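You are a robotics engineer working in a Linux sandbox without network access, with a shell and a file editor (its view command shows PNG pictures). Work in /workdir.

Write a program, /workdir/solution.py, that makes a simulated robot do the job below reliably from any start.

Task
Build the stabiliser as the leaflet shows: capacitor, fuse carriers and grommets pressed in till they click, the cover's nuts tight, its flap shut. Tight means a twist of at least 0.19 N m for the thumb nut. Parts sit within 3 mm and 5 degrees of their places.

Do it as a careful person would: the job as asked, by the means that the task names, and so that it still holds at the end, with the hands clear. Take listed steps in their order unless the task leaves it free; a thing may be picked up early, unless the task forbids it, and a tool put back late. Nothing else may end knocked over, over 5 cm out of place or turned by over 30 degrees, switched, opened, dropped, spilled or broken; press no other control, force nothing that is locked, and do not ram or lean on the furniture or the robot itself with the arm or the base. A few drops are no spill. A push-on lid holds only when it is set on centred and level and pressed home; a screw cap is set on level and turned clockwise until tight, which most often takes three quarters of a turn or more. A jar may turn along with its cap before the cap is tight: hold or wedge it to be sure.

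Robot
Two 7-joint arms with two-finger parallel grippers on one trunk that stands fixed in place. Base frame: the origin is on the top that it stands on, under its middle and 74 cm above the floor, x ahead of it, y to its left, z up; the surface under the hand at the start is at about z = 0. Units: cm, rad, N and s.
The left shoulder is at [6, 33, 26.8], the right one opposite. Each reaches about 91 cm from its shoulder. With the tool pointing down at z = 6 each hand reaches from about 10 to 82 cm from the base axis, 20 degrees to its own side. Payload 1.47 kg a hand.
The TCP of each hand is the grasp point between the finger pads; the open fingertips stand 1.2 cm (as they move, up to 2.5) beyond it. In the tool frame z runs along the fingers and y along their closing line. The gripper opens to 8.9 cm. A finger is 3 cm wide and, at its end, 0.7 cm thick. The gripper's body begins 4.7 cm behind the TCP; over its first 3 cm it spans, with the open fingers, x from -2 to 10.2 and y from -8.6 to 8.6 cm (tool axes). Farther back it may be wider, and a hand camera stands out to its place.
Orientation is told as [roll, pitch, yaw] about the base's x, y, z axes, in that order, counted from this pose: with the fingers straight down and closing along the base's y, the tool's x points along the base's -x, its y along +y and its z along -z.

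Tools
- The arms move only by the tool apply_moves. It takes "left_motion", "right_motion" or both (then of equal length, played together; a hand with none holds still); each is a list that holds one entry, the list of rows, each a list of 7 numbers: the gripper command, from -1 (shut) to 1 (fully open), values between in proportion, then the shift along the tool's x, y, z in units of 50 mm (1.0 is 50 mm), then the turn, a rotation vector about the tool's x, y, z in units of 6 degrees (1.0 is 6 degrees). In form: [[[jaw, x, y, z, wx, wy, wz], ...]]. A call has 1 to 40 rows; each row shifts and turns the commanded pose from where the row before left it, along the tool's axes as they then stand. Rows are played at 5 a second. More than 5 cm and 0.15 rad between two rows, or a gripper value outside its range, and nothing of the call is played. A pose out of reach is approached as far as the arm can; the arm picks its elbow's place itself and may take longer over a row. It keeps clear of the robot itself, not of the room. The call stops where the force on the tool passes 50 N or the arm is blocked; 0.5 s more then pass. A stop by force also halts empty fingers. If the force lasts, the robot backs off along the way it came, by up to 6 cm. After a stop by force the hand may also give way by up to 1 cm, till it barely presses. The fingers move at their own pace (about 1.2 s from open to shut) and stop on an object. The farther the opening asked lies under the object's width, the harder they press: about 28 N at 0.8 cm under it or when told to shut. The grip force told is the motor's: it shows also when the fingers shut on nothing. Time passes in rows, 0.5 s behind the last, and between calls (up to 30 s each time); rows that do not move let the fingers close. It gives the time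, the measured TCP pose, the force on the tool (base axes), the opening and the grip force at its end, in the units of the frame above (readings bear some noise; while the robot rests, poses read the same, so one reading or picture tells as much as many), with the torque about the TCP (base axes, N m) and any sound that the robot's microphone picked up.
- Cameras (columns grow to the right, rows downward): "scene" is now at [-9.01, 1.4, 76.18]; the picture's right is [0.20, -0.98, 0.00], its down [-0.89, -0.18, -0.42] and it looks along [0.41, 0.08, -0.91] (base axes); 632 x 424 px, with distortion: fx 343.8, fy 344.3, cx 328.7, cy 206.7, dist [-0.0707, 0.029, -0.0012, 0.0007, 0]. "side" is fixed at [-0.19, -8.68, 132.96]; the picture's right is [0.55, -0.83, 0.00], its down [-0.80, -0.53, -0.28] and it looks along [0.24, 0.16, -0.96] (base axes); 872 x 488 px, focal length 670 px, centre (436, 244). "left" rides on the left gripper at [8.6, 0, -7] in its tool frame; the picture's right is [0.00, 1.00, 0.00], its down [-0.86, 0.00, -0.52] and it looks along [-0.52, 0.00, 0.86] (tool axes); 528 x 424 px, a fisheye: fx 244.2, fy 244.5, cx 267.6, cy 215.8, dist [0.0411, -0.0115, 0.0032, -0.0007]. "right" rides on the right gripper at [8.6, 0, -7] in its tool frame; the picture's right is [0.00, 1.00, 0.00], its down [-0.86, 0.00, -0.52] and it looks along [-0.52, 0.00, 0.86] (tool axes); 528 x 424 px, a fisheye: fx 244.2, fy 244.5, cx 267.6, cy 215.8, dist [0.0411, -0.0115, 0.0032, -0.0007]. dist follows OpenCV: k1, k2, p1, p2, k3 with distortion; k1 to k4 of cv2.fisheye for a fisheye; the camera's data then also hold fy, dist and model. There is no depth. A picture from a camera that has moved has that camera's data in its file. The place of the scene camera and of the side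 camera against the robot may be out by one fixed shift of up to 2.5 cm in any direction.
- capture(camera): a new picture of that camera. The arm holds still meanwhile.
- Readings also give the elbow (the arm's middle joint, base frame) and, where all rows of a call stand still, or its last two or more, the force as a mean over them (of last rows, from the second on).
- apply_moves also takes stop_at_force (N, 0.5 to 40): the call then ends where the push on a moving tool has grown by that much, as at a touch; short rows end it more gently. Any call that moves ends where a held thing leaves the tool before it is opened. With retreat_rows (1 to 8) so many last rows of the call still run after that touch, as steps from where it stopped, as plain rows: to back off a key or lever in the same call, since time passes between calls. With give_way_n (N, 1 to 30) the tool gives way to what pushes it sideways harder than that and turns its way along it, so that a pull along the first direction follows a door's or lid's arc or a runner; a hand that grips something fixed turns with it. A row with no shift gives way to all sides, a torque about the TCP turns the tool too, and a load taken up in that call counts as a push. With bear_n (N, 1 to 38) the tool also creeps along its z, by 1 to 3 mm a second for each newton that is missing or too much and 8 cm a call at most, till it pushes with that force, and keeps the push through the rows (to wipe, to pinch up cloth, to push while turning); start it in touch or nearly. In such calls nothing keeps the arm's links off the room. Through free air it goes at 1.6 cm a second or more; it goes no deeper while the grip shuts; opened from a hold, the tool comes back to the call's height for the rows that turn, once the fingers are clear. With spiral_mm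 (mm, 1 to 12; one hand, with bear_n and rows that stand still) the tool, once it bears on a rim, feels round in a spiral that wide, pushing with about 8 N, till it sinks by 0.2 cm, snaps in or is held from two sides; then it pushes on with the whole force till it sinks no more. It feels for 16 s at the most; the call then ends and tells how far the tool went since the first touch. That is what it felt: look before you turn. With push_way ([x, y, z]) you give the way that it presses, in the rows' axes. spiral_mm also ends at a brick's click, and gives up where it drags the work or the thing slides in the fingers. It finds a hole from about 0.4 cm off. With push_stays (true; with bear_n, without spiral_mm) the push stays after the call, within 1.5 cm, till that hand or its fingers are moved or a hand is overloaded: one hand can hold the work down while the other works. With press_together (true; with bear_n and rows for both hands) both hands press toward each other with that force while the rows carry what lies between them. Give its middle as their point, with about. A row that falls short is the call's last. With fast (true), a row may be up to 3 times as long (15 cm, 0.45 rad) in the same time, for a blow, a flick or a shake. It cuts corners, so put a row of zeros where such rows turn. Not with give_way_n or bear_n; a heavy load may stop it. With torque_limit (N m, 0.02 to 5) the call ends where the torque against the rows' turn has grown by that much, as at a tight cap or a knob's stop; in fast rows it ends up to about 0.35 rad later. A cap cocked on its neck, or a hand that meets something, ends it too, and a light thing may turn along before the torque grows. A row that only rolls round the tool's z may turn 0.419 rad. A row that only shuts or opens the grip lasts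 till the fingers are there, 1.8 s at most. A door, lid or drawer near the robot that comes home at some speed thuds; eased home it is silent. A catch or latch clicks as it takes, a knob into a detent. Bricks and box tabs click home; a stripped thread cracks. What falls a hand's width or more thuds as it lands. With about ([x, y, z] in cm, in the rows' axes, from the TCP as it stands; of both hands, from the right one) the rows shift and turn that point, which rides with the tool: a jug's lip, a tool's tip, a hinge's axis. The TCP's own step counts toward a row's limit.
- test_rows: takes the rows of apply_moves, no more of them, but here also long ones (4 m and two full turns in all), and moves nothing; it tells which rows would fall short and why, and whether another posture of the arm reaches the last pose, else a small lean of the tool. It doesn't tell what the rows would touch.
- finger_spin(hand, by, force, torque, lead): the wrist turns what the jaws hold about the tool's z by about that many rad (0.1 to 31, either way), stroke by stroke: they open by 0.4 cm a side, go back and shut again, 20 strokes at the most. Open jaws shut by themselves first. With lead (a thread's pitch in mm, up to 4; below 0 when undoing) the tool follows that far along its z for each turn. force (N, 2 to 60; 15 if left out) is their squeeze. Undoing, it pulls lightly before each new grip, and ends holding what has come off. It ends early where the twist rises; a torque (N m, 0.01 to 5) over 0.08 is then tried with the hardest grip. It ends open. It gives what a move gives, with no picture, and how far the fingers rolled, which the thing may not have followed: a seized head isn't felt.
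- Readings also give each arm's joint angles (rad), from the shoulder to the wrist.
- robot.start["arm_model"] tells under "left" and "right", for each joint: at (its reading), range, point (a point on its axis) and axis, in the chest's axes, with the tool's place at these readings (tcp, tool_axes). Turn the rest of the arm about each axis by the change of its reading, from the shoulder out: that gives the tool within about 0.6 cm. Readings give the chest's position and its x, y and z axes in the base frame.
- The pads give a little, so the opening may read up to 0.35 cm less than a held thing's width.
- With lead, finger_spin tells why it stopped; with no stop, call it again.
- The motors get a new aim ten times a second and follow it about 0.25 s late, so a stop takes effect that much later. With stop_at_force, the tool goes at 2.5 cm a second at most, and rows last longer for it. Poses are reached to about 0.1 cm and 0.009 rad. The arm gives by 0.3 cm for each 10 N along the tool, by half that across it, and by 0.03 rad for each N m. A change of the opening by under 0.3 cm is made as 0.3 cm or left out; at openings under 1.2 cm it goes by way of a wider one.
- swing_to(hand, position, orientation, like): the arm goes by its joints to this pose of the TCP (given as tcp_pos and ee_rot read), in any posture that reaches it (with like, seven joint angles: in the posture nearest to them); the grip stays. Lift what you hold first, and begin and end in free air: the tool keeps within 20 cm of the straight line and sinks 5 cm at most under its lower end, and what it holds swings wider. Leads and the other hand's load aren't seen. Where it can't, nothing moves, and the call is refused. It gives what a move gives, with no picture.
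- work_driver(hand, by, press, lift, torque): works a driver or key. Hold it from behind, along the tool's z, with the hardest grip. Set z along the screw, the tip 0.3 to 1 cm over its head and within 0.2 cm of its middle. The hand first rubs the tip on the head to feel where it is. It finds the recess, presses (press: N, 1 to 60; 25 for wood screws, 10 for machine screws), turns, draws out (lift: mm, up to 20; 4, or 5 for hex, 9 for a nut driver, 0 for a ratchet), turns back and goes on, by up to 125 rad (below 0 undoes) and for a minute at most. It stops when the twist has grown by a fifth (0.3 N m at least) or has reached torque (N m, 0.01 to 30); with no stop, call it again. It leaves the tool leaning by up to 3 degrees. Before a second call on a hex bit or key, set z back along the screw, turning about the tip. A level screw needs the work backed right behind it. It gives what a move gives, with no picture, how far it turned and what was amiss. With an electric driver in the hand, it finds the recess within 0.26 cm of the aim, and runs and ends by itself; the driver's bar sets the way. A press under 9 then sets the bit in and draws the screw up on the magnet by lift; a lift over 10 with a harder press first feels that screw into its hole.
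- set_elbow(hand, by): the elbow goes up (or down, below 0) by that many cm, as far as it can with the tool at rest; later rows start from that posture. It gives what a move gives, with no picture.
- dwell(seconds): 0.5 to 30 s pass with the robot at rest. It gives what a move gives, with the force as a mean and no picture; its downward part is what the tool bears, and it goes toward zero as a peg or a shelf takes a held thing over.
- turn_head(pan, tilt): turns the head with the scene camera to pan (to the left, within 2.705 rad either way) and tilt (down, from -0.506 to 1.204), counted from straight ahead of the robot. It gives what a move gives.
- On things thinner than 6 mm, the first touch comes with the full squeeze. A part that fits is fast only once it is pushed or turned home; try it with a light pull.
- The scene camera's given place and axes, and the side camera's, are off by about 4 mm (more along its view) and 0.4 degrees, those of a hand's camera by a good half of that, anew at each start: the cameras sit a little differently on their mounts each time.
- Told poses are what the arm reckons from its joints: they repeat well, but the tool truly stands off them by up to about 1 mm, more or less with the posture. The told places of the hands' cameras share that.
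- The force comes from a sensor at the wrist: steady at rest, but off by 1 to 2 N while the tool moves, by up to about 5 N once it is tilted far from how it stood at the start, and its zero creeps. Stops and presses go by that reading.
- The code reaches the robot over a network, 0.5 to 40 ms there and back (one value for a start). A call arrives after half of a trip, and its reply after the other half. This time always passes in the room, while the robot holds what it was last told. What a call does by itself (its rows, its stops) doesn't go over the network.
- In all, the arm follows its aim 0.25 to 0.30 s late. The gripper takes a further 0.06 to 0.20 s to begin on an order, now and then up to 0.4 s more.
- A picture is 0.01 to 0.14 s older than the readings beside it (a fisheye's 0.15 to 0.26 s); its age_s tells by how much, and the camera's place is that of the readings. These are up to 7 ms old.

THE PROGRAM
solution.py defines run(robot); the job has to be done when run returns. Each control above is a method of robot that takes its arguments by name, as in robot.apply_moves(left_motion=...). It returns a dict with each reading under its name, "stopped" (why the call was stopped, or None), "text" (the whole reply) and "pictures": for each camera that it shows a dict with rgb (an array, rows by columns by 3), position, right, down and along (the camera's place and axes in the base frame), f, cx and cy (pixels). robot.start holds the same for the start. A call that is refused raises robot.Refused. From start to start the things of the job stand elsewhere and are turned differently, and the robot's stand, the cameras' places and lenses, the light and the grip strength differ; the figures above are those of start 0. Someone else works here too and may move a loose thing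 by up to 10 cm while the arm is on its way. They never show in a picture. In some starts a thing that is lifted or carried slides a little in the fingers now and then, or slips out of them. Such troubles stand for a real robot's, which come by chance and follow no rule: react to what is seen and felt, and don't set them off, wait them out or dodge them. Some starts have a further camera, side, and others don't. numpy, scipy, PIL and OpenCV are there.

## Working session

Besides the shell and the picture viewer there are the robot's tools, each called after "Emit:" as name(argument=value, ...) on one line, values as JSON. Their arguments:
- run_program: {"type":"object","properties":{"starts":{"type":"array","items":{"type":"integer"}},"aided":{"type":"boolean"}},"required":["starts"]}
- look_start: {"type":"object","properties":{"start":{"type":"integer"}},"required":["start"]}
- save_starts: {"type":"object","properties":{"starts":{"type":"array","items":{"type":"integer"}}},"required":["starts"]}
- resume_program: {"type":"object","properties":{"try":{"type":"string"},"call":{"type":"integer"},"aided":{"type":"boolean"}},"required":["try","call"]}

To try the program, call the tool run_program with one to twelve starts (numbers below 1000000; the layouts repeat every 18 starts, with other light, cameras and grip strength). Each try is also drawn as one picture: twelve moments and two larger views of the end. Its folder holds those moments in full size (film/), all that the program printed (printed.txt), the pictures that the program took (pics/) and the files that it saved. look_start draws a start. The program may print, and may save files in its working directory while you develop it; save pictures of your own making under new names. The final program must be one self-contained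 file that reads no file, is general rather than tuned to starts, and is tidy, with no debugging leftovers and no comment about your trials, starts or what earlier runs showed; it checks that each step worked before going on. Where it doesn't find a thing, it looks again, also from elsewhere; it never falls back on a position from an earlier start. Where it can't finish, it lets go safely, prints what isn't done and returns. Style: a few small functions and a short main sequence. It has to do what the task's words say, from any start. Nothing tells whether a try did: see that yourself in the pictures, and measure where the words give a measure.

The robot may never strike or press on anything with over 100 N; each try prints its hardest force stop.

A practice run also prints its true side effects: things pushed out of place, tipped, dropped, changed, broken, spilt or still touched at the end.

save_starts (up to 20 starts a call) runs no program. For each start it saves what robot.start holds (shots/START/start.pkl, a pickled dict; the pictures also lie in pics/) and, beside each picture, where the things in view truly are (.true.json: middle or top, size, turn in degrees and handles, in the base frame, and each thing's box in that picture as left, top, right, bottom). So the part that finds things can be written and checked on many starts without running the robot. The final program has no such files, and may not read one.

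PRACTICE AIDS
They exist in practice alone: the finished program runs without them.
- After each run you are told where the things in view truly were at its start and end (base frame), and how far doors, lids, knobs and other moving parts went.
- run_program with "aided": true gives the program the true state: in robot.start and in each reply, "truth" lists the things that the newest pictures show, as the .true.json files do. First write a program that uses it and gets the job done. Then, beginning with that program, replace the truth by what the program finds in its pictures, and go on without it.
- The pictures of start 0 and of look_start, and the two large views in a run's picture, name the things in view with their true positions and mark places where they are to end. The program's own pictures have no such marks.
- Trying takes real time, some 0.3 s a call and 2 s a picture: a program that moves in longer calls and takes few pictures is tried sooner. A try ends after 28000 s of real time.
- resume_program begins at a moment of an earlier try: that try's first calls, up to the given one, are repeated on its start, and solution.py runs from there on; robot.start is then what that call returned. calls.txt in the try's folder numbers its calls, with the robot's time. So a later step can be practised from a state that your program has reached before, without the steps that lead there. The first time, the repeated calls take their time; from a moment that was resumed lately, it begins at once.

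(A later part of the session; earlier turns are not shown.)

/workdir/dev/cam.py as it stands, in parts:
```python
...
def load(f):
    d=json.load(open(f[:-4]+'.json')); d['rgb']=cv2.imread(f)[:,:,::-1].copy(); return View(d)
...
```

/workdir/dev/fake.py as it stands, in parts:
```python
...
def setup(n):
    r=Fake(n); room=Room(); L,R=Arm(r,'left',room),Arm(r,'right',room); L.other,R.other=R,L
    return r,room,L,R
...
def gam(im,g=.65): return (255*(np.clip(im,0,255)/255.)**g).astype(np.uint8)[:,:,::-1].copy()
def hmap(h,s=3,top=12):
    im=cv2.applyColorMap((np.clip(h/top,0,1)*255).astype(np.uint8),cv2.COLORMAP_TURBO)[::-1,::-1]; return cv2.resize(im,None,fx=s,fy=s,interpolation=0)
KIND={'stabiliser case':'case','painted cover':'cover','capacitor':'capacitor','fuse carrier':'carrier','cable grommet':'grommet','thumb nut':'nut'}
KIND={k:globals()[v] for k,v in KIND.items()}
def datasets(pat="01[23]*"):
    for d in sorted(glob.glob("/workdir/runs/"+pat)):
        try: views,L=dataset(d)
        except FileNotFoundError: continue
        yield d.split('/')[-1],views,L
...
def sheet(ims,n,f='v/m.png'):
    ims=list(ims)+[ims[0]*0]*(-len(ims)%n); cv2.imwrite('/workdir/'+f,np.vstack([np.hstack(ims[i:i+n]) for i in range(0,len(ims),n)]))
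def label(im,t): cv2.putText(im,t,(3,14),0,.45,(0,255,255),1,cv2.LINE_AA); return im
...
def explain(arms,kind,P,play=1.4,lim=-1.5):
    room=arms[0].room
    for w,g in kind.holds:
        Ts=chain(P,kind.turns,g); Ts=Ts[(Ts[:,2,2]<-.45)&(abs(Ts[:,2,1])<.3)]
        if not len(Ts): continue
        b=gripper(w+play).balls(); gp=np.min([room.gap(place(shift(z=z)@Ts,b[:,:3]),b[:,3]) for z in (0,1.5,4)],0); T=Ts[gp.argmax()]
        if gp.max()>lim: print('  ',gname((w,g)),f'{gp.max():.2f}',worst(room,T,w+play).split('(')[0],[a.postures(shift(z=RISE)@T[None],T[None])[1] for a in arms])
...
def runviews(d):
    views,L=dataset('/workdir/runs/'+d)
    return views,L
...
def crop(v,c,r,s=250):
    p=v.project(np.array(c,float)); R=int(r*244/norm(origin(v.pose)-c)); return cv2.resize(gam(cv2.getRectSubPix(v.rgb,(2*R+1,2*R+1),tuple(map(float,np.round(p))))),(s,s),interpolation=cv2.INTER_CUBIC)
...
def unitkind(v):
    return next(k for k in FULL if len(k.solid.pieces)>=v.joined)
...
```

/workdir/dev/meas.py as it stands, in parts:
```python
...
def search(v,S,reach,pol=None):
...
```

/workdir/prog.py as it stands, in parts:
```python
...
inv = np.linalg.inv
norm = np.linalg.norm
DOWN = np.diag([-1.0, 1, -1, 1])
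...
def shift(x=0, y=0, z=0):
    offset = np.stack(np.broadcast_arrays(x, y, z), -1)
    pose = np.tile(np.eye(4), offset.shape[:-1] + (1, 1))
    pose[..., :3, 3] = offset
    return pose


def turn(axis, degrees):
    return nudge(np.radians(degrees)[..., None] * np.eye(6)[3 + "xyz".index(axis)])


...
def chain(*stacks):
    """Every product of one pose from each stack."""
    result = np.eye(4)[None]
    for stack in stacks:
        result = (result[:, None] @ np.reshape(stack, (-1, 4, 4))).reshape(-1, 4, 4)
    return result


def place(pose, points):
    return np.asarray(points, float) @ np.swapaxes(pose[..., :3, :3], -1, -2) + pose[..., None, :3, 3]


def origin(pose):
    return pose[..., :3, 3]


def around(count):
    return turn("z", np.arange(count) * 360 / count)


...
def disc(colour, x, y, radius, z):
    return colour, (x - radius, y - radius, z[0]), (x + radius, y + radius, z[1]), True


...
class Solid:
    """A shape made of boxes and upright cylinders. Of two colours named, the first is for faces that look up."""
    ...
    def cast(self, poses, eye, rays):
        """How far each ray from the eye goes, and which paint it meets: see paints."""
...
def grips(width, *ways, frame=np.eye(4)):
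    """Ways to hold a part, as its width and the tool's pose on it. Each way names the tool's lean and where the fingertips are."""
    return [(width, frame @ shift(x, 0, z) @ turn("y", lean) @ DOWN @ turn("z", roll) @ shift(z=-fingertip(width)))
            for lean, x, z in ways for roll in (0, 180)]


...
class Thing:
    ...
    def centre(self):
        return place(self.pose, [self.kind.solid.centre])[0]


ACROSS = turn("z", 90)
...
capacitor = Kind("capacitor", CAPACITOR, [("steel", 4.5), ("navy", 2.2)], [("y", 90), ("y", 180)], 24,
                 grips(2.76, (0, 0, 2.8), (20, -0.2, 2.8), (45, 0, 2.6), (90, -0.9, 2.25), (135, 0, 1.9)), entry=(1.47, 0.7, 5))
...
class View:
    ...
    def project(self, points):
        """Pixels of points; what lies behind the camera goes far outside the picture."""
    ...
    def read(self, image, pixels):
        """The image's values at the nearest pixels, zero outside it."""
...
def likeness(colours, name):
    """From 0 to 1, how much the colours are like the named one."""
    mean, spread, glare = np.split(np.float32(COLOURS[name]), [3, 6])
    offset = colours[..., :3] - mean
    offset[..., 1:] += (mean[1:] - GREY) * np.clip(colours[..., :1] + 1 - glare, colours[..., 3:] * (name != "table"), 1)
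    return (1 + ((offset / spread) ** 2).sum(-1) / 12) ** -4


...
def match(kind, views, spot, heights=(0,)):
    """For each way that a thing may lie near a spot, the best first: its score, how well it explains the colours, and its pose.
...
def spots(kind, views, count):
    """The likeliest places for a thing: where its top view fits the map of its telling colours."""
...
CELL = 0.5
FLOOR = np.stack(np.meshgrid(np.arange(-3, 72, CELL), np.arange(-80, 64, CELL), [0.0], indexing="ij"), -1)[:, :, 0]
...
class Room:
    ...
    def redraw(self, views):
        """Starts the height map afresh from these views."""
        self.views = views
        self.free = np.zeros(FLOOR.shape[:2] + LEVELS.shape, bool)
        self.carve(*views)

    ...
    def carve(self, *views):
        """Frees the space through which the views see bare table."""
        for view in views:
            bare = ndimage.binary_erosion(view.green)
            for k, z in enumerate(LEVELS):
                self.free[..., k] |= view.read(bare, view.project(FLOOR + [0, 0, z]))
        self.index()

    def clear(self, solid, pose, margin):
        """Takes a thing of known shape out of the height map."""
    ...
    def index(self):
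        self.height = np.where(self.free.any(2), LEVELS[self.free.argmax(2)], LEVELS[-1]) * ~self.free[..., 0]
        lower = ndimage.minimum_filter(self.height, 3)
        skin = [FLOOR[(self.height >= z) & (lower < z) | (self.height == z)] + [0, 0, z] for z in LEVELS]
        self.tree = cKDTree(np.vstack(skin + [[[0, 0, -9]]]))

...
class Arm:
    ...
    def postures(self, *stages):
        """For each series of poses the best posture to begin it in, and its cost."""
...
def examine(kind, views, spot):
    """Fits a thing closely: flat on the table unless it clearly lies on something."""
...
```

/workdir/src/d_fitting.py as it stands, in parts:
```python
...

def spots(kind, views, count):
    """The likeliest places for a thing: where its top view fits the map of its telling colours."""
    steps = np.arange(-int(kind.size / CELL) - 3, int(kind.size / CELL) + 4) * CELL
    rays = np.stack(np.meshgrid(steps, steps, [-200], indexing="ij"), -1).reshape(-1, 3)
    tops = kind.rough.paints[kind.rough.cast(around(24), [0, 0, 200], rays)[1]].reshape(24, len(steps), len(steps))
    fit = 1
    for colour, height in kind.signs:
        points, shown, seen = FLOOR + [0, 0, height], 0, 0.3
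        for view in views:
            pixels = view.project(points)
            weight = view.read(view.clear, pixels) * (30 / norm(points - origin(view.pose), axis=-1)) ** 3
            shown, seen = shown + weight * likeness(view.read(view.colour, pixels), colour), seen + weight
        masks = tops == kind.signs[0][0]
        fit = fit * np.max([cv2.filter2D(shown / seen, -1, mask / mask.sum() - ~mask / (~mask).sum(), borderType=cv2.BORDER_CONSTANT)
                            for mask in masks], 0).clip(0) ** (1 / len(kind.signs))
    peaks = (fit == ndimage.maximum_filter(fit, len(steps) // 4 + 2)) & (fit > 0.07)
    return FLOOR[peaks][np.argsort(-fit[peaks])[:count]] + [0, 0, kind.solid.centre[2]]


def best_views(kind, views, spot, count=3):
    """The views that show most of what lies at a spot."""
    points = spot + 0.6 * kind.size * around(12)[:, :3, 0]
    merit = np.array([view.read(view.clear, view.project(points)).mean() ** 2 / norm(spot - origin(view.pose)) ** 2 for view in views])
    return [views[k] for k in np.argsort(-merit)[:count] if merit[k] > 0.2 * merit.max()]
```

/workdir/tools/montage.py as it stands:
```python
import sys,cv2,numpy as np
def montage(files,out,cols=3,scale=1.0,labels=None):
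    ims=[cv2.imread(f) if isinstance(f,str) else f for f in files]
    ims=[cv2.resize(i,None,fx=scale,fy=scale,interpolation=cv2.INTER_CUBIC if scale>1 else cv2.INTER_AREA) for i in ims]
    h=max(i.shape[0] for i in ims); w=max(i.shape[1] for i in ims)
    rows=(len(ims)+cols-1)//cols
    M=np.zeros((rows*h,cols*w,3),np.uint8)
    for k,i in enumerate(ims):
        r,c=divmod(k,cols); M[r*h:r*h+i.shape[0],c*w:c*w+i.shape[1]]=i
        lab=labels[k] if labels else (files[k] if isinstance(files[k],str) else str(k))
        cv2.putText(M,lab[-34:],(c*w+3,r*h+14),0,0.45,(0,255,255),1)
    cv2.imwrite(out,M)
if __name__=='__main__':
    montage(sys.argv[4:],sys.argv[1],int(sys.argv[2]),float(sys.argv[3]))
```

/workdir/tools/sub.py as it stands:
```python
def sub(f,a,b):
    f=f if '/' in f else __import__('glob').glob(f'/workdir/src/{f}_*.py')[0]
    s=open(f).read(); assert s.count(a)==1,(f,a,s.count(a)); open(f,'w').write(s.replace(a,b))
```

View /workdir/v/m.png

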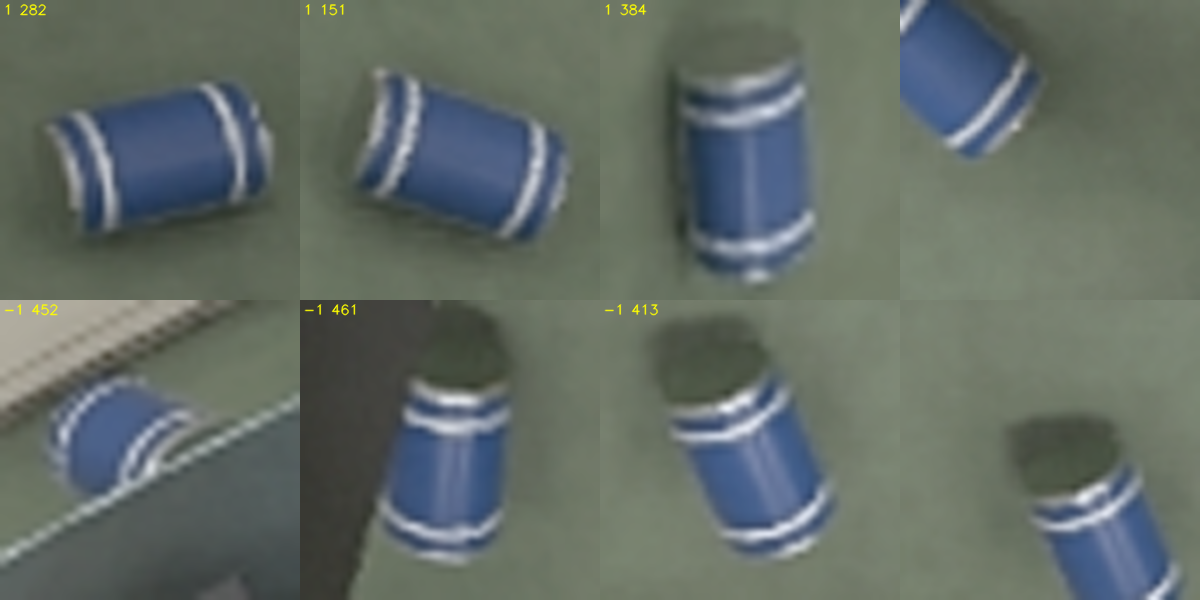

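```bash
cd /workdir && cat >> dev/fake.py <<'E'
def scene(d,n0,n1):
    """room as of the views between two calls"""
    import re
    views,L=runviews(d); r,room,A,B=setup(int(d.split('start')[1])%18); arms=[A,B]
    room.right,room.back=[float(x) for x in re.findall(r'find_walls \S+ (\S+) (\S+)',open(f'/workdir/runs/{d}/log.txt').read())[-1]]
    for arm in arms:
        places = shift(arm.points[0, 0] + np.array([[20], [28]]), arm.points[0, 1] * np.array([1, 1.25]), 50)
        joints, cost = arm.postures(chain(places, around(8), DOWN)); arm.home=arm.joints=joints[cost.argmin()]
    vs=[v for v in views if n0<=v.n<=n1 and v.caller=='look']
    room.redraw(vs[:10]); room.unit=Thing(unitkind(vs[-1]),vs[-1].unit); room.clear(room.unit.kind.solid,room.unit.pose,1.3)
    for s in room.fixtures: room.clear(s,np.eye(4),1)
    room.carve(*vs[10:])
    return room,arms,vs
E
for s in 9 10 0; do echo "## $s"; awk '/TROUBLE/{c++} c>=1' runs/021_start$s/log.txt | grep -E "TROUBLE|choose|find_walls|refine .* (fuse|grommet)|== STEP" | cut -c1-200 | (if [ $s = 10 ]; then grep -A22 "call 401"; elif [ $s = 0 ]; then grep -A14 "call 240"; else head -9; fi); done; grep -n "^#[0-9]* capture" runs/021_start9/log.txt | head -0
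```

```text
## 9
  TROUBLE NoWay no arm can get there < ['first_of', 'pick', 'fetch']
  find_walls [0.0s] -58.7 79.3
  refine [0.0s] fuse carrier c=[34.57  8.4   1.74] yaw=-166.4 up=[ 0. -0. -1.] share=0.55 moved=[-0.01  0.05  0.  ] [-0.   0.   0.3] truth [34.6, 8.4, 1.8] yaw 14.0 tilt 180
  choose [1.9s] NONE
  TROUBLE NoWay no arm can get there < ['first_of', 'pick', 'fetch']
  find_walls [0.0s] -59.1 79.3
  refine [0.0s] fuse carrier c=[34.6   8.34  1.73] yaw=-165.9 up=[ 0.  0. -1.] share=0.58 moved=[ 0.01 -0.1  -0.  ] [-0.   0.   1.3] truth [34.6, 8.4, 1.8] yaw 14.0 tilt 180
  choose [1.8s] NONE
  TROUBLE NoWay no arm can get there < ['first_of', 'pick', 'fetch']
## 10
== STEP press_in grommet call 401 cpu 54
  refine [0.0s] grommet c=[31.69  1.43  1.2 ] yaw=-108.6 up=[-1.  0.  0.] share=0.83 moved=[-0.    0.03  0.  ] [-0.   0.   0.4] truth [31.7, 1.5, 1.2] yaw 80.0 tilt 90
  refine [0.0s] grommet c=[31.69  1.42  1.2 ] yaw=-12.0 up=[-0. -0.  1.] share=0.78 moved=[ 0.04  0.   -0.  ] [-0.   0.  -0.8] truth [31.7, 1.5, 1.2] yaw 80.0 tilt 90
  refine [0.0s] grommet c=[31.69  1.43  1.2 ] yaw=168.0 up=[ 0. -0. -1.] share=0.84 moved=[0.09 0.   0.  ] [-0.   0.   0.4] truth [31.7, 1.5, 1.2] yaw 80.0 tilt 90
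  choose [2.3s] NONE
  TROUBLE NoWay no arm can get there < ['first_of', 'pick', 'fetch']
  find_walls [0.0s] -69.1 79.3
  refine [0.0s] grommet c=[27.08 -1.86  5.21] yaw=84.9 up=[-0.12  0.98  0.18] share=0.26 moved=[ 0.14 -0.08  0.24] [-8.7  0.2  8. ] truth [27.5, -1.3, 4.5] yaw 85.0 tilt 0
  refine [0.0s] grommet c=[55.05 40.22  4.38] yaw=1.0 up=[0.15 0.98 0.11] share=0.38 moved=[ 0.1   0.18 -0.14] [-8.4 -3.3  3.1] truth [31.7, 1.5, 1.2] yaw 80.0 tilt 90
  refine [0.0s] grommet c=[ 25.56 -42.04   5.49] yaw=4.0 up=[ 0.01  1.   -0.09] share=0.20 moved=[-0.05 -0.05  0.17] [1.5 3.8 3.3] truth [27.5, -1.3, 4.5] yaw 85.0 tilt 0
  TROUBLE Trouble no grommet is to be seen < ['find', 'fetch', 'press_in']
  find_walls [0.0s] -68.7 79.3
  refine [0.0s] grommet c=[31.71  1.48  1.2 ] yaw=-122.5 up=[-1.  0.  0.] share=0.82 moved=[ 0.05 -0.02  0.  ] [-0.   0.  -2.9] truth [31.7, 1.5, 1.2] yaw 80.0 tilt 90
  refine [0.0s] grommet c=[31.7   1.48  1.2 ] yaw=169.6 up=[0. 0. 1.] share=0.72 moved=[ 0.03 -0.01  0.  ] [-0.  0. -2.] truth [31.7, 1.5, 1.2] yaw 80.0 tilt 90
  refine [0.0s] grommet c=[31.71  1.48  1.2 ] yaw=-10.4 up=[-0.  0. -1.] share=0.78 moved=[ 0.06 -0.06  0.  ] [-0.   0.   2.4] truth [31.7, 1.5, 1.2] yaw 80.0 tilt 90
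  choose [3.0s] NONE
  TROUBLE NoWay no arm can get there < ['first_of', 'pick', 'fetch']
  find_walls [0.0s] -69.1 79.3
  refine [0.0s] grommet c=[27.01 -1.29  4.86] yaw=175.3 up=[-0.14  0.99  0.06] share=0.28 moved=[-0.01  0.14  0.27] [-4.2 -3.8 -1.7] truth [27.5, -1.3, 4.5] yaw 85.0 tilt 0
  choose [2.7s] 4.9 right w2.4 lean45 cam0.7 [ 41. -20.   0.]; 6.1 left w2.4 lean45 cam0.7 [ 41. -20.   0.]; 6.7 left w2.4 lean45 cam-0.7 [33. 16.  0.]; 7.3 right w2.4 lean45 cam-0.7 [ 41. -20.   0.]
  refine [0.0s] grommet c=[26.97 -1.31  4.88] yaw=176.3 up=[-0.12  0.99  0.03] share=0.33 moved=[-0.04 -0.02  0.03] [-1.7  1.5  0.8] truth [27.5, -1.3, 4.5] yaw 85.0 tilt 0
  TROUBLE Trouble the fingers missed the grommet < ['pick', 'fetch', 'press_in']
  find_walls [0.0s] -68.7 79.3
## 0
== STEP press_in fuse carrier call 240 cpu 31
  refine [0.0s] fuse carrier c=[37.59 13.31  0.97] yaw=-123.9 up=[-1.  0. -0.] share=0.62 moved=[-0.04 -0.01 -0.  ] [-0.   0.   1.6] truth [37.7, 13.3, 1.0] yaw -37.0 tilt 90
  choose [1.6s] NONE
  TROUBLE NoWay no arm can get there < ['first_of', 'pick', 'fetch']
  find_walls [0.0s] -49.1 79.3
  refine [0.0s] fuse carrier c=[37.61 13.32  0.97] yaw=114.8 up=[-1. -0.  0.] share=0.64 moved=[-0.01 -0.05 -0.  ] [0.  0.  1.7] truth [37.7, 13.3, 1.0] yaw -37.0 tilt 90
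  choose [1.7s] NONE
  TROUBLE NoWay no arm can get there < ['first_of', 'pick', 'fetch']
  find_walls [0.0s] -48.7 79.3
  refine [0.0s] fuse carrier c=[54.26 35.7   3.58] yaw=2.6 up=[ 0.28 -0.04  0.96] share=0.46 moved=[ 0.11  0.03 -0.69] [-2.3  1.7 -1.3] truth [37.7, 13.3, 1.0] yaw -37.0 tilt 90
  refine [0.0s] fuse carrier c=[54.01 36.06  4.02] yaw=-177.6 up=[-0.18 -0.01 -0.98] share=0.30 moved=[ 0.01  0.42 -0.62] [-2.7  5.7  3. ] truth [37.7, 13.3, 1.0] yaw -37.0 tilt 90
  choose [1.7s] 9.2 left w4.6 lean35 cam0.6 ; 9.9 left w4.6 lean35 cam-0.6 ; 10.6 left w4.6 lean45 cam0.7 
  TROUBLE Trouble the fuse carrier has moved < ['pick', 'fetch', 'press_in']
  find_walls [0.0s] -49.1 79.3
  refine [0.0s] fuse carrier c=[37.59 13.33  0.97] yaw=-164.5 up=[-1.  0.  0.] share=0.54 moved=[-0.02  0.02 -0.  ] [-0.   0.  -0.1] truth [37.7, 13.3, 1.0] yaw -37.0 tilt 90
```

```bash
cd /workdir && cat > /tmp/a.py <<'E'
from fake import *
import re
def calls(d,pat):
    out=[];last=0
    for l in open(f'/workdir/runs/{d}/log.txt'):
        m=re.match(r'#(\d+)',l)
        if m: last=int(m[1])
        if re.search(pat,l): out.append(last)
    return out
ims=[]
for d,kind,c,k in (('021_start9',carrier,[34.6,8.4,1.7],0),('021_start10',grommet,[31.7,1.5,1.2],1),('021_start0',carrier,[37.6,13.3,1],0)):
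    ns=calls(d,'choose.*NONE'); print(d,ns)
    room,arms,vs=scene(d,ns[k]+1,ns[k+1])
    th=examine(kind,vs[-2:],np.array(c)); 
    print(len(vs),th.centre,th.pose[2,:3],'in case frame',place(inv(room.unit.pose),[th.centre]))
    room.clear(kind.solid,th.pose,.9)
    explain(arms,kind,th.pose,1.0,-2)
    i,j=int((c[0]+3)*2),int((c[1]+80)*2)
    ims+=[crop(vs[-2],c,12,330),crop(vs[-1],c,12,330),cv2.resize(hmap(room.height[i-24:i+25,j-24:j+25]),(330,330),interpolation=0)]
sheet(ims,3)
E
tools/py /tmp/a.py
```

```text
021_start9 [133, 172, 212, 251, 289, 329, 368, 407]
12 [34.57  8.4   1.74] [ 0. -0. -1.] in case frame [[-12.41   5.38   1.74]]
   w4.6l135u -1.64 -1.64 ball [ 0.  -2.8 -7.4  3. ] at [40.88 12.8   8.13]  [array([inf]), array([inf])]
   w4.6l135d -1.41 -1.41 ball [ 0.  -2.8 -7.4  3. ] at [26.96  9.44  8.13]  [array([1.15]), array([0.89])]
   w4.6l180 0.53 0.53 ball [-1.15  3.15  1.79  0.35] at [34.95 11.73  0.88]  [array([0.38]), array([0.17])]
   w4.6l180 0.53 0.53 ball [ 1.15 -3.15  1.79  0.35] at [34.95 11.73  0.88]  [array([0.58]), array([0.35])]
   w2l135u -0.04 -0.04 ball [-1.15 -1.85  2.11  0.35] at [32.83  7.73  2.31]  [array([1.22]), array([0.35])]
   w2l135d -0.04 -0.04 ball [1.15 1.85 2.11 0.35] at [32.83  7.73  2.31]  [array([1.1]), array([0.83])]
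021_start10 [407, 504, 636, 676, 717]
36 [31.65  1.52  1.2 ] [-1.  0.  0.] in case frame [[ 4.56 -8.89  1.2 ]]
   w1.27l45d -1.19 -1.19 ball [ 0.    3.13 -2.51  1.  ] at [27.44 -0.81  4.84]  [array([1.23]), array([0.84])]
   w1.27l90u 0.61 0.61 ball [-1.15  1.48  2.14  0.35] at [33.07  2.74  0.96]  [array([0.25]), array([0.18])]
   w1.27l90d 0.61 0.61 ball [ 1.15 -1.48  2.14  0.35] at [33.07  2.74  0.96]  [array([0.42]), array([0.39])]
   w1.27l135u 0.17 0.17 ball [ 0.   2.8 -7.4  3. ] at [39.17  2.81  8.3 ]  [array([inf]), array([inf])]
   w1.27l135d 0.13 0.13 ball [ 9.  -0.  -8.   2.2] at [45.24 -1.31  2.36]  [array([inf]), array([inf])]
021_start0 [246, 285, 372, 411, 462, 501]
12 [37.61 13.32  0.97] [-1. -0.  0.] in case frame [[-2.29  7.87  0.97]]
   w4.6l45u -1.85 -1.85 ball [ 9.  -0.  -8.   2.2] at [26.2  21.87  2.19]  [array([inf]), array([inf])]
   w4.6l45d -1.00 -1.00 ball [ 0.    4.   -3.26  1.  ] at [31.58 12.84  5.2 ]  [array([inf]), array([inf])]
   w4.6l57u -1.38 -1.38 ball [ 9.  -0.  -8.   2.2] at [26.63 21.55  4.81]  [array([6.62]), array([0.52])]
   w4.6l57d -0.72 -0.72 ball [0.   3.42 0.72 0.62] at [34.42 11.44  2.4 ]  [array([6.72]), array([0.73])]
   w4.6l70u -0.63 -0.63 ball [ 0.   -3.42  0.07  0.62] at [34.5  11.38  2.87]  [array([3.26]), array([0.33])]
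   w4.6l70d -0.63 -0.63 ball [0.   3.42 0.07 0.62] at [34.5  11.38  2.87]  [array([3.11]), array([0.54])]
   w4.6l90u -1.04 -1.04 ball [ 0.   -4.8  -3.26  1.  ] at [34.28  9.82  5.83]  [array([inf]), array([0.23])]
   w4.6l90d -1.04 -1.04 ball [ 0.    4.8  -3.26  1.  ] at [34.28  9.82  5.83]  [array([0.53]), array([0.41])]
   w4.6l110u -0.34 -0.34 ball [ 1.15 -3.15  1.79  0.35] at [34.55 11.68  1.64]  [array([1.74]), array([0.31])]
   w4.6l110d -0.34 -0.34 ball [-1.15  3.15  1.79  0.35] at [34.55 11.68  1.64]  [array([0.26]), array([0.47])]
   w4.6l123u -0.15 -0.15 ball [ 1.15 -3.15  1.79  0.35] at [34.72 11.55  2.12]  [array([2.07]), array([1.27])]
   w4.6l123d -0.15 -0.15 ball [-1.15  3.15  1.79  0.35] at [34.72 11.55  2.12]  [array([1.16]), array([1.4])]
   w4.6l135u 0.14 0.14 ball [ 1.15 -3.15  1.79  0.35] at [34.99 11.35  2.44]  [array([inf]), array([inf])]
   w4.6l135d -0.01 -0.01 ball [ 9.  -0.  -8.   2.2] at [48.17  5.42  2.19]  [array([inf]), array([inf])]
   w3.47l90 -1.10 -1.10 ball [ 0.    3.44 -3.08  1.  ] at [34.86 15.38  5.77]  [array([0.63]), array([1.22])]
   w3.47l90 -1.10 -1.10 ball [ 0.   -3.44 -3.08  1.  ] at [34.86 15.38  5.77]  [array([0.42]), array([0.29])]
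```

View /workdir/v/m.png

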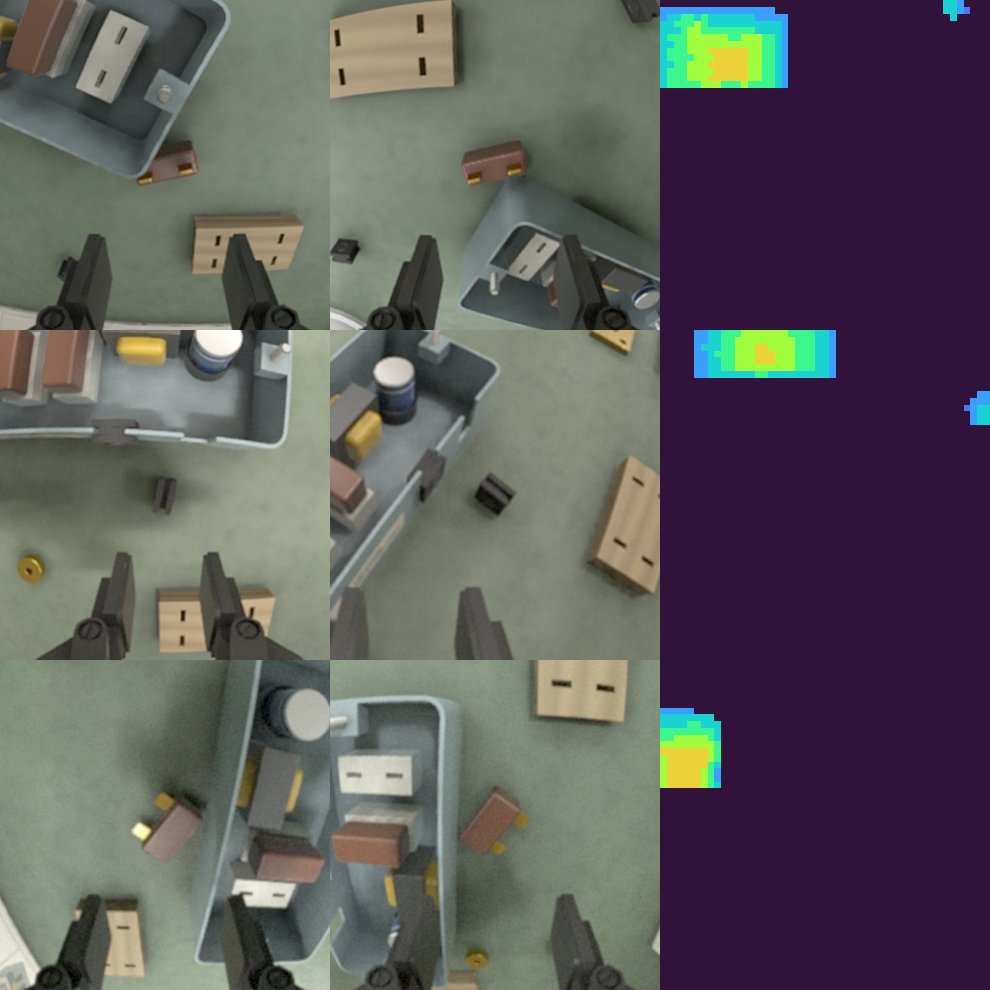

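```bash
cd /workdir && cat > /tmp/a.py <<'E'
from fake import *
views,L=runviews('021_start10')
def big(v,c,r=2.2,s=240):
    p=v.project(np.array(c,float)); R=int(r*244/norm(origin(v.pose)-c)); im=cv2.getRectSubPix(v.rgb,(2*R+1,2*R+1),tuple(map(float,np.round(p))))
    return cv2.resize(gam(im*2.2,.8),(s,s),interpolation=cv2.INTER_CUBIC)
c=np.array([31.7,1.5,1.2]); vs=[v for v in views if v.n>401 and v.read(v.clear,v.project(c)[None])[0]]
vs.sort(key=lambda v:norm(origin(v.pose)-c))
ims=[label(big(v,c),f'{v.n} d{norm(origin(v.pose)-c):.0f}') for v in vs[:10]]
for d,c in(('021_start10',[43.1,-11.9,1.2]),):
    c=np.array(c); vs=[v for v in views if v.n<306 and v.read(v.clear,v.project(c)[None])[0]]; vs.sort(key=lambda v:norm(origin(v.pose)-c))
    ims+=[label(big(v,c),f'up {v.n} d{norm(origin(v.pose)-c):.0f}') for v in vs[:5]]
sheet(ims,5)
E
tools/py /tmp/a.py; grep -E "refine .* grommet" runs/021_start10/log.txt | head -8 | cut -c1-200
```

```text
  refine [0.0s] grommet c=[ 43.13 -11.89   1.2 ] yaw=178.7 up=[ 0. -0. -1.] share=0.73 moved=[-0.04  0.01 -0.  ] [-0.   0.  -0.8] truth [43.2, -11.9, 1.2] yaw -1.0 tilt 0
  refine [0.0s] grommet c=[ 43.13 -11.89   1.2 ] yaw=178.9 up=[0. 0. 1.] share=0.82 moved=[-0.04  0.03  0.  ] [-0.   0.  -0.7] truth [43.2, -11.9, 1.2] yaw -1.0 tilt 0
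  refine [0.0s] grommet c=[ 43.13 -11.89   1.2 ] yaw=-145.7 up=[-1. -0. -0.] share=0.72 moved=[-0.05  0.02 -0.  ] [-0.  0. -1.] truth [43.2, -11.9, 1.2] yaw -1.0 tilt 0
  refine [0.0s] grommet c=[ 43.13 -11.87   1.2 ] yaw=178.0 up=[0. 0. 1.] share=0.80 moved=[0.   0.02 0.  ] [-0.   0.  -0.8] truth [43.2, -11.9, 1.2] yaw -1.0 tilt 0
  refine [0.0s] grommet c=[37.68 21.34  1.2 ] yaw=-71.4 up=[0. 0. 1.] share=0.89 moved=[ 0.01 -0.05  0.  ] [-0.  -0.  -0.6] truth [37.6, 21.4, 1.2] yaw 109.0 tilt 0
  refine [0.0s] grommet c=[37.68 21.34  1.2 ] yaw=108.6 up=[-0.  0. -1.] share=0.80 moved=[ 0.02 -0.06  0.  ] [-0.  -0.  -0.1] truth [37.6, 21.4, 1.2] yaw 109.0 tilt 0
  refine [0.0s] grommet c=[37.68 21.33  1.2 ] yaw=-64.5 up=[-1. -0. -0.] share=0.79 moved=[ 0.03 -0.03  0.  ] [-0.  -0.   3.3] truth [37.6, 21.4, 1.2] yaw 109.0 tilt 0
  refine [0.0s] grommet c=[37.68 21.34  1.2 ] yaw=-71.0 up=[ 0. -0.  1.] share=0.91 moved=[-0.   -0.01  0.  ] [-0.   0.   0.4] truth [37.6, 21.4, 1.2] yaw 109.0 tilt 0
```

View /workdir/v/m.png

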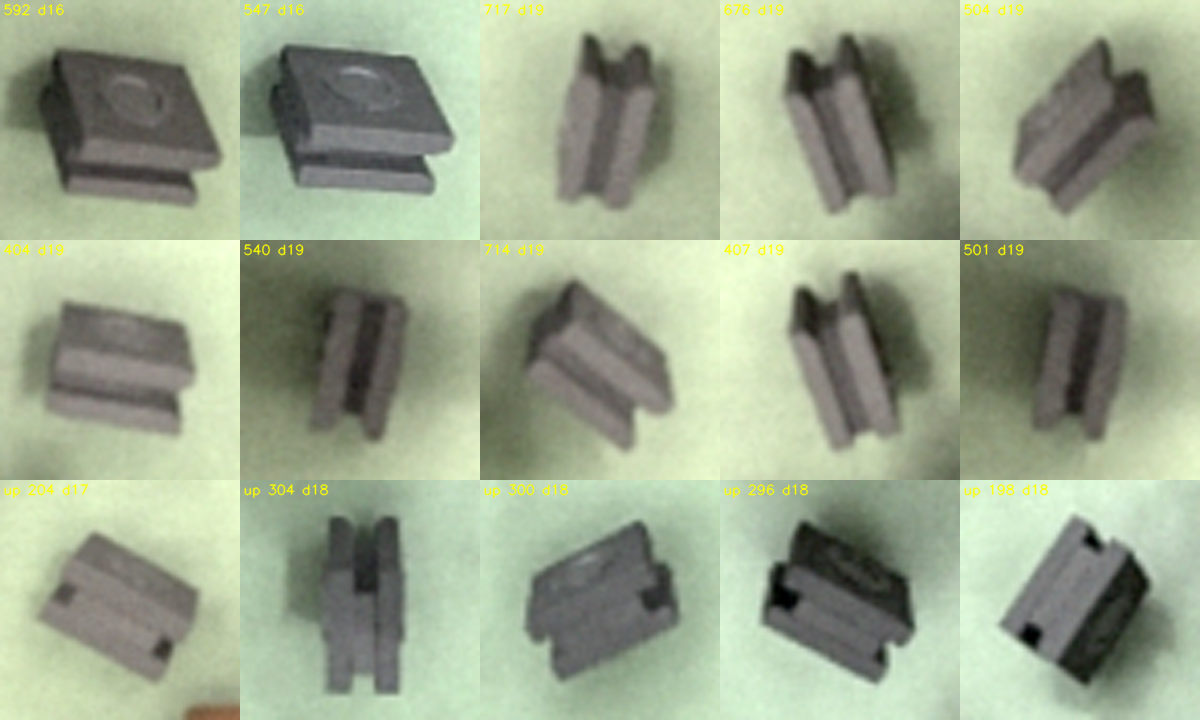

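```bash
cd /workdir
cat > /tmp/a.py <<'E'
import json,glob,collections,numpy as np,re
P=collections.defaultdict(list)
for n in range(18):
    seen={}
    for f in glob.glob(f'/workdir/shots/{n}/pics/*.true.json')+glob.glob(f'/workdir/shots/{n}/*.true.json'):
        d=json.load(open(f)); d=d if isinstance(d,list) else d.get('things',d)
        for t in d:
            c=t.get('centre') or t.get('top') or t.get('middle'); seen[t['name'],round(c[0]),round(c[1])]=(c,t.get('size'))
    for k,v in seen.items(): P[k[0]].append(v)
for k,v in P.items():
    c=np.array([x[0] for x in v]); print(k,len(v),c.min(0),c.max(0),v[0][1])
# true/false stats
rows=collections.defaultdict(list)
for f in glob.glob('/workdir/runs/02[012]*/log.txt'):
    q=None
    for l in open(f):
        m=re.match(r'  match \S+ (.*?) n=2 .* q=(\S+)',l)
        if m: q=float(m[2]) if q is None or 'raised' not in l else max(q,float(m[2])); best=None; continue
        m=re.match(r'  refine \S+ (.*?) c=\[(.*?)\].*share=(\S+).*truth \[(.*?)\]',l)
        if m and q is not None and m[1]!='case':
            c=np.array(m[2].split(),float); t=np.array(m[4].split(','),float); ok=np.linalg.norm((c-t)[:2])<1.5 and (t[2]<4 or m[1]=='cover')
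            if best is None: best=[q,0]; rows[m[1],ok].append(best)
            best[1]=max(best[1],float(m[3]))
        elif not m: q=None
for k in sorted(rows):
    a=np.array(rows[k]); s=np.sort(a.sum(1)); print(k,len(a),'q',np.percentile(a[:,0],[0,50,100]).round(2),'share',np.percentile(a[:,1],[0,50,100]).round(2),'sum',s[:3].round(2),s[-3:].round(2))
E
python /tmp/a.py
```

```text
stabiliser case 18 [  6.5 -16.2   4.1] [34.8 15.8  4.1] [21.4, 10.0, 8.2]
painted cover 18 [ 18.  -49.    2.1] [ 54.9 -23.3   3.3] [10.5, 22.0, 4.2]
capacitor 18 [ 13.5 -17.7   2.3] [42.2 33.4  2.3] [2.8, 2.8, 4.5]
fuse carrier 36 [  3.9 -18.7   1. ] [51.3 38.6  2.4] [2.0, 4.6, 3.5]
cable grommet 36 [  6.2 -20.6   1.2] [48.7 41.5  1.2] [2.4, 1.3, 2.4]
thumb nut 36 [  0.8 -60.3   0.7] [58.   7.8  0.7] [2.5, 2.5, 1.4]
punch holder 15 [35.1 25.   2.8] [45.1 55.   2.8] [17.2, 5.0, 4.0]
leaflet 22 [ 52.4 -15.2  13.3] [67.1 70.  13.3] [42.0, 19.3, 26.5]
stripper plate 16 [25.6 20.   0.5] [35.6 50.   0.5] [7.8, 4.8, 1.0]
fuse flap 17 [ 16.3 -48.3   4.4] [ 54.4 -17.6   6.1] None
die plate 14 [16.6 30.   0.7] [26.6 50.   0.7] [7.8, 4.8, 1.4]
('capacitor', np.False_) 18 q [0.18 0.26 0.45] share [0.11 0.23 0.48] sum [0.29 0.36 0.41] [0.65 0.66 0.72]
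('capacitor', np.True_) 22 q [0.65 0.72 0.79] share [0.51 0.78 0.88] sum [1.23 1.24 1.29] [1.59 1.59 1.61]
('cover', np.True_) 7 q [0.59 0.64 0.67] share [0.71 0.9  0.94] sum [1.38 1.4  1.53] [1.56 1.56 1.57]
('fuse carrier', np.False_) 5 q [0.36 0.44 0.74] share [0.2  0.46 0.64] sum [0.56 0.73 0.88] [0.88 1.12 1.28]
('fuse carrier', np.True_) 67 q [0.34 0.72 0.8 ] share [0.43 0.62 0.75] sum [0.79 0.8  0.88] [1.49 1.51 1.52]
('grommet', False) 9 q [0.28 0.43 0.57] share [0.2  0.29 0.38] sum [0.54 0.63 0.7 ] [0.81 0.86 0.86]
('grommet', np.True_) 39 q [0.64 0.7  0.78] share [0.46 0.81 0.92] sum [1.1  1.17 1.27] [1.6 1.6 1.7]
('thumb nut', np.False_) 8 q [0.26 0.38 0.43] share [0.11 0.26 0.37] sum [0.37 0.43 0.46] [0.76 0.79 0.8 ]
('thumb nut', np.True_) 22 q [0.52 0.63 0.69] share [0.45 0.74 0.89] sum [1.02 1.12 1.18] [1.53 1.55 1.56]
```

```bash
cd /workdir && cat > /tmp/a.py <<'E'
import glob,numpy as np,re
for f in sorted(glob.glob('/workdir/runs/02[012]*/log.txt')):
    q=None; out=[]
    for l in open(f):
        m=re.match(r'  match \S+ (fuse carrier) n=2 .* q=(\S+)',l)
        if m: q=float(m[2]) if q is None or 'raised' not in l else max(q,float(m[2])); best=None; continue
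        m=re.match(r'  refine \S+ (.*?) c=\[(.*?)\].*share=(\S+).*truth (.*)',l)
        if m and q is not None and m[1]!='case':
            if best is None: best=[q,0,'']; out.append(best)
            if float(m[3])>best[1]: best[1:]=float(m[3]),m[2]+' | '+m[4]
        elif not m: q=None
    for b in out:
        if .75<b[0]+b[1]<1.2: print(f.split('/')[-2],b)
E
python /tmp/a.py
```

```text
020_start2 [0.64, 0.54, '40.98 21.15  1.74 | [41.0, 21.1, 2.4] yaw -78.0 tilt 5']
020_start7 [0.71, 0.45, '25.19 23.79  0.97 | [25.1, 23.9, 1.0] yaw 136.0 tilt 90']
020_start9 [0.37, 0.43, '34.34  7.6   1.73 | [34.4, 7.7, 1.8] yaw 16.0 tilt 180']
020_start9 [0.38, 0.53, '34.39  7.61  1.74 | [34.4, 7.7, 1.8] yaw 16.0 tilt 180']
020_start9 [0.37, 0.51, '34.41  7.62  1.74 | [34.4, 7.7, 1.8] yaw 16.0 tilt 180']
020_start9 [0.38, 0.53, '34.41  7.59  1.74 | [34.4, 7.7, 1.8] yaw 16.0 tilt 180']
020_start9 [0.34, 0.45, '34.32  7.59  1.73 | [34.4, 7.7, 1.8] yaw 16.0 tilt 180']
021_start0 [0.42, 0.46, '54.26 35.7   3.58 | [37.7, 13.3, 1.0] yaw -37.0 tilt 90']
021_start0 [0.5, 0.62, '37.57 13.34  0.97 | [37.7, 13.3, 1.0] yaw -37.0 tilt 90']
021_start0 [0.48, 0.64, '29.76 13.91  4.07 | [29.8, 14.0, 4.2] yaw 84.0 tilt 0']
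021_start9 [0.5, 0.55, '34.57  8.4   1.74 | [34.6, 8.4, 1.8] yaw 14.0 tilt 180']
021_start9 [0.51, 0.53, '34.57  8.34  1.74 | [34.6, 8.4, 1.8] yaw 14.0 tilt 180']
021_start9 [0.51, 0.56, '34.58  8.35  1.74 | [34.6, 8.4, 1.8] yaw 14.0 tilt 180']
```

```bash
cd /workdir && cp -r src /tmp/src_021 && PYTHONPATH=tools python - <<'E'
from sub import sub
# parts
sub('b','''CAPACITOR = Solid(disc("navy teal", 0, 0, 1.37, (0, 4.45)), disc("steel", 0, 0, 1.33, (4.45, 4.5)))''',
'''CAPACITOR = Solid(disc("navy teal", 0, 0, 1.37, (0.05, 4.45)), *[disc("steel shade", 0, 0, 1.33, z) for z in ((0, 0.05), (4.45, 4.5))])''')
sub('b','''    Its entry is how far it stays above its seat if it misses, how much deeper it surely goes if not, and the force to feel that with."""

    def __init__(self, name, solid, signs, lying=(), symmetry=1, holds=(), stands=(0,), lean=45, entry=None):
        self.name, self.solid, self.signs, self.turns, self.holds = name, solid, signs, around(symmetry), holds''',
'''    Its turns leave it as it is. Its entry is how far it stays above its seat if it misses, and how much deeper it surely goes if not."""

    def __init__(self, name, solid, signs, lying=(), turns=around(1), holds=(), stands=(0,), lean=45, entry=None):
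        self.name, self.solid, self.signs, self.turns, self.holds = name, solid, signs, turns, holds''')
sub('b','entry=(1.6, 1.25, 4)','entry=(1.55, 1.1)')
sub('b','''[("y", 90), ("y", 180)], 24,
                 grips(2.76, (0, 0, 2.8), (20, -0.2, 2.8), (45, 0, 2.6), (90, -0.9, 2.25), (135, 0, 1.9)), entry=(1.47, 0.7, 5))''',
'''[("y", 90)], chain(around(24), [shift(), shift(z=4.5) @ DOWN]),
                 grips(2.76, (0, 0, 2.8), (20, -0.2, 2.8), (45, 0, 2.6)), entry=(1.47, 0.7))''')
sub('b','''[("y", 90), ("y", 180), ("x", 90)], 2,
               grips(4.6,''','''[("y", 90), ("y", 180), ("x", 90)], around(2),
               grips(4.6,''')
sub('b','entry=(1.1, 0.3, 8))','entry=(1.1, 0.4))')
sub('b','''[("y", 90), ("y", 180), ("x", 90)], 2,
               grips(1.27, (0, 0, 0.7), (20, -0.1, 0.9), (33, -0.1, 1.1), (45, 0.1, 1.3), (90, -0.6, 1.2), (135, 0.1, 1.1), (180, 0, 1.7))
               + grips(2.4, (0, 0, 0.7), (25, 0, 0.9), (45, 0.6, 1.3), frame=ACROSS), entry=(3.3, 2.2, 5))''',
'''[("x", 90)], around(2),
               grips(1.27, (0, 0, 0.7), (20, -0.1, 0.9), (33, -0.1, 1.1), (45, 0.1, 1.3))
               + grips(2.4, (0, 0, 0.7), (25, 0, 0.9), (45, 0.6, 1.3), frame=ACROSS), lean=33, entry=(3.3, 1.3))''')
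sub('b','("y", 180)], 12,','("y", 180)], around(12),')
sub('b','entry=(1.27, 0.35, 3))','entry=(1.27, 0.45))')
sub('c','"navy": (-0.4, -0.15, -0.3, 0.4, 0.04, 0.1, 0.9)','"navy": (-0.2, -0.2, -0.32, 0.45, 0.06, 0.09, 0.9)')
sub('e','np.arange(-80, 64, CELL)','np.arange(-80, 80, CELL)')
E
cat > /tmp/a.py <<'E'
from fake import *
import prog
r,room,A,B=setup(0)
print([(p,(turn('y',p)@DOWN@A.eye@turn('x',8))[:3,2]) for p in (0,15,23,31,38,45)])
sets=[(d,[v for v in views if v.tag=='survey'],[t['centre'] for t in L['truth'] if t['name']=='capacitor'][0]) for d,views,L in datasets('012*') if any(t['name']=='capacitor' for t in L['truth'])]
views,L=runviews('021_start3'); vs=[v for v in views if v.n>74]; 
sets+=[('lying',vs[:10],[36.1,9.2,1.4]),('lying',[v for v in vs if v.n>140][:10],[36.1,9.2,1.4])]
for d,sv,c in sets:
    out=[]
    for signs in ([("steel", 4.5), ("navy", 2.2)],[("navy",2.2)],[("navy",3)]):
        capacitor.signs=signs
        s=spots(capacitor,sv,8); k=np.flatnonzero(norm((s-c)[:,:2],axis=1)<2.5); out.append((int(k[0]),round(float(norm((s[k[0]]-c)[:2])),1),len(s)) if len(k) else None)
    print(d,out)
E
tools/py /tmp/a.py
```

```text
[(0, array([ 0.39, -0.  , -0.92])), (15, array([ 0.14, -0.  , -0.99])), (23, array([ 0., -0., -1.])), (31, array([-0.14, -0.  , -0.99])), (38, array([-0.26, -0.  , -0.97])), (45, array([-0.37, -0.  , -0.93]))]
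012_start21 [(0, 0.2, 8), None, None]
012_start23 [(0, 0.2, 8), None, None]
lying [None, None, None]
lying [None, None, None]/workdir/prog.py:485: RuntimeWarning: invalid value encountered in divide
  fit = fit * np.max([cv2.filter2D(shown / seen, -1, mask / mask.sum() - ~mask / (~mask).sum(), borderType=cv2.BORDER_CONSTANT)
```

```bash
cd /workdir && PYTHONPATH=tools python - <<'E'
from sub import sub
s=open('src/d_fitting.py').read()
a=s.index('def spots('); b=s.index('def best_views(')
s=s[:a]+'''def spots(kind, views, count, lift=0):
    """The likeliest places for a thing at some height: where a top view of it fits the map of one of its telling colours."""
    steps = np.arange(-int(kind.size / CELL) - 3, int(kind.size / CELL) + 4) * CELL
    rays = np.stack(np.meshgrid(steps, steps, [-200], indexing="ij"), -1).reshape(-1, 3)
    tops = kind.rough.paints[kind.rough.cast(chain(around(24), kind.rests), [0, 0, 200], rays)[1]].reshape(-1, len(steps), len(steps))
    fit = 0
    for colour, height in kind.signs:
        points, shown, seen = FLOOR + [0, 0, height + lift], 0, 0.3
        for view in views:
            pixels = view.project(points)
            weight = view.read(view.clear, pixels) * (30 / norm(points - origin(view.pose), axis=-1)) ** 3
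            shown, seen = shown + weight * likeness(view.read(view.colour, pixels), colour), seen + weight
        fit = fit + np.max([cv2.filter2D(shown / seen, -1, mask / mask.sum() - ~mask / (~mask).sum(), borderType=cv2.BORDER_CONSTANT)
                            for mask in tops == colour if mask.any()], 0).clip(0)
    peaks = (fit == ndimage.maximum_filter(fit, len(steps) // 4 + 2)) & (fit > 0.07)
    return FLOOR[peaks][np.argsort(-fit[peaks])[:count]] + [0, 0, kind.solid.centre[2] + lift]


'''+s[b:]
open('src/d_fitting.py','w').write(s)
E
cat > /tmp/a.py <<'E'
from fake import *
import time
sets=[(d,[v for v in views if v.tag=='survey'],L['truth']) for d,views,L in datasets('01[23]*')]
views,L=runviews('021_start3'); vs=[v for v in views if v.n>74]; T=[dict(name='capacitor',centre=[36.1,9.2,1.4])]
sets+=[('lying',vs[:10],T),('lying',[v for v in vs if v.n>140][:10],T)]
for d,sv,T in sets:
    out=[]; t0=time.time()
    for name,kind in KIND.items():
        cs={tuple(np.round(t['centre'][:2])):np.array(t['centre']) for t in T if t['name']==name}.values()
        for signs in ([[("steel", 4.5), ("navy", 2.2)],[("navy",2.2)]] if kind is capacitor else [kind.signs]):
            if not cs: continue
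            kind.signs=signs; s=spots(kind,sv,8); o=[]
            for c in cs:
                k=np.flatnonzero(norm((s-c)[:,:2],axis=1)<2.5); o.append(f"{k[0]}({norm((s[k[0]]-c)[:2]):.1f})" if len(k) else '-')
            out.append(name.split()[-1][:4]+' '+','.join(o))
    print(d,' | '.join(out),f'{time.time()-t0:.1f}s')
E
tools/py /tmp/a.py
```

```text
012_start21 case 0(0.1) | cove 0(0.8) | capa 0(0.2) | capa 2(0.6) | carr 1(1.3),0(2.0) | grom 0(0.3),1(0.4) | nut 0(0.1),1(0.1) 1.9s
012_start23 case 0(0.1) | cove 0(1.1) | capa 0(0.2) | capa 6(0.5) | carr 0(0.9),1(0.8) | grom 0(0.4),1(0.1) | nut 0(0.3),- 1.9s
013_start18 case 0(0.4) | cove 0(0.7) | capa 0(0.5) | capa 0(0.7) | carr 0(1.9),1(1.2) | grom 0(0.1),1(0.4) | nut 0(0.3),1(0.1) 1.8s
013_start20 case 0(0.3) | cove 0(0.4) | capa 0(0.2) | capa 4(0.2) | carr 1(1.1),0(0.8) | grom 1(0.1),0(0.2) | nut 0(0.1),1(0.2) 1.9s
013_start24 case 0(0.3) | cove 0(1.1) | capa 0(0.3) | capa 6(0.4) | carr 1(0.4),0(0.8) | grom 1(0.3),0(0.4) | nut 1(0.2),0(0.1) 1.9s
013_start26 case 0(0.2) | cove 0(0.9) | capa 0(0.2) | capa 3(0.2) | carr 0(0.8),1(1.4) | grom 1(0.1),0(0.2) | nut 0(0.1),1(0.3) 1.8s
013_start27 case 0(0.6) | cove 0(0.4) | capa 1(0.1) | capa 6(0.1) | carr 5(1.0),0(0.5) | grom 1(0.1),0(0.4) | nut 1(0.3),0(0.5) 1.9s
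013_start28 case 0(0.4) | cove 0(0.6) | capa 0(0.1) | capa 6(0.4) | carr 2(1.7),0(1.8) | grom 0(0.3),1(0.1) | nut 1(0.4),0(0.3) 2.0s
013_start30 case 0(0.5) | cove 0(1.0) | capa 2(0.6) | capa - | carr 0(1.1),1(1.3) | grom 0(0.4),1(0.4) | nut 1(0.5),0(0.3) 2.0s
013_start31 case 0(0.3) | cove 0(0.9) | capa 0(0.1) | capa 5(0.1) | carr 0(1.5),1(0.8) | grom 1(0.4),0(0.3) | nut 0(0.2),1(0.5) 1.9s
013_start32 case 0(0.4) | cove 0(0.4) | capa 0(0.4) | capa 7(0.4) | carr 1(1.1),0(0.9) | grom 1(0.5),0(0.4) | nut 1(0.2),0(0.1) 1.9s
013_start33 case 0(0.4) | cove 0(1.0) | capa 0(0.3) | capa 5(0.9) | carr 1(0.9),0(1.1) | grom 1(0.2),0(0.5) | nut 1(0.4),0(0.4) 2.1s
013_start35 case 0(0.2) | cove 0(0.6) | capa 1(0.3) | capa 4(0.4) | carr 1(0.4),0(0.6) | grom 0(0.1),1(0.6) | nut 0(0.3),1(0.3) 1.9s
lying capa 2(0.3) | capa 0(0.3) 0.6s
lying capa - | capa 0(0.3) 0.6s
```

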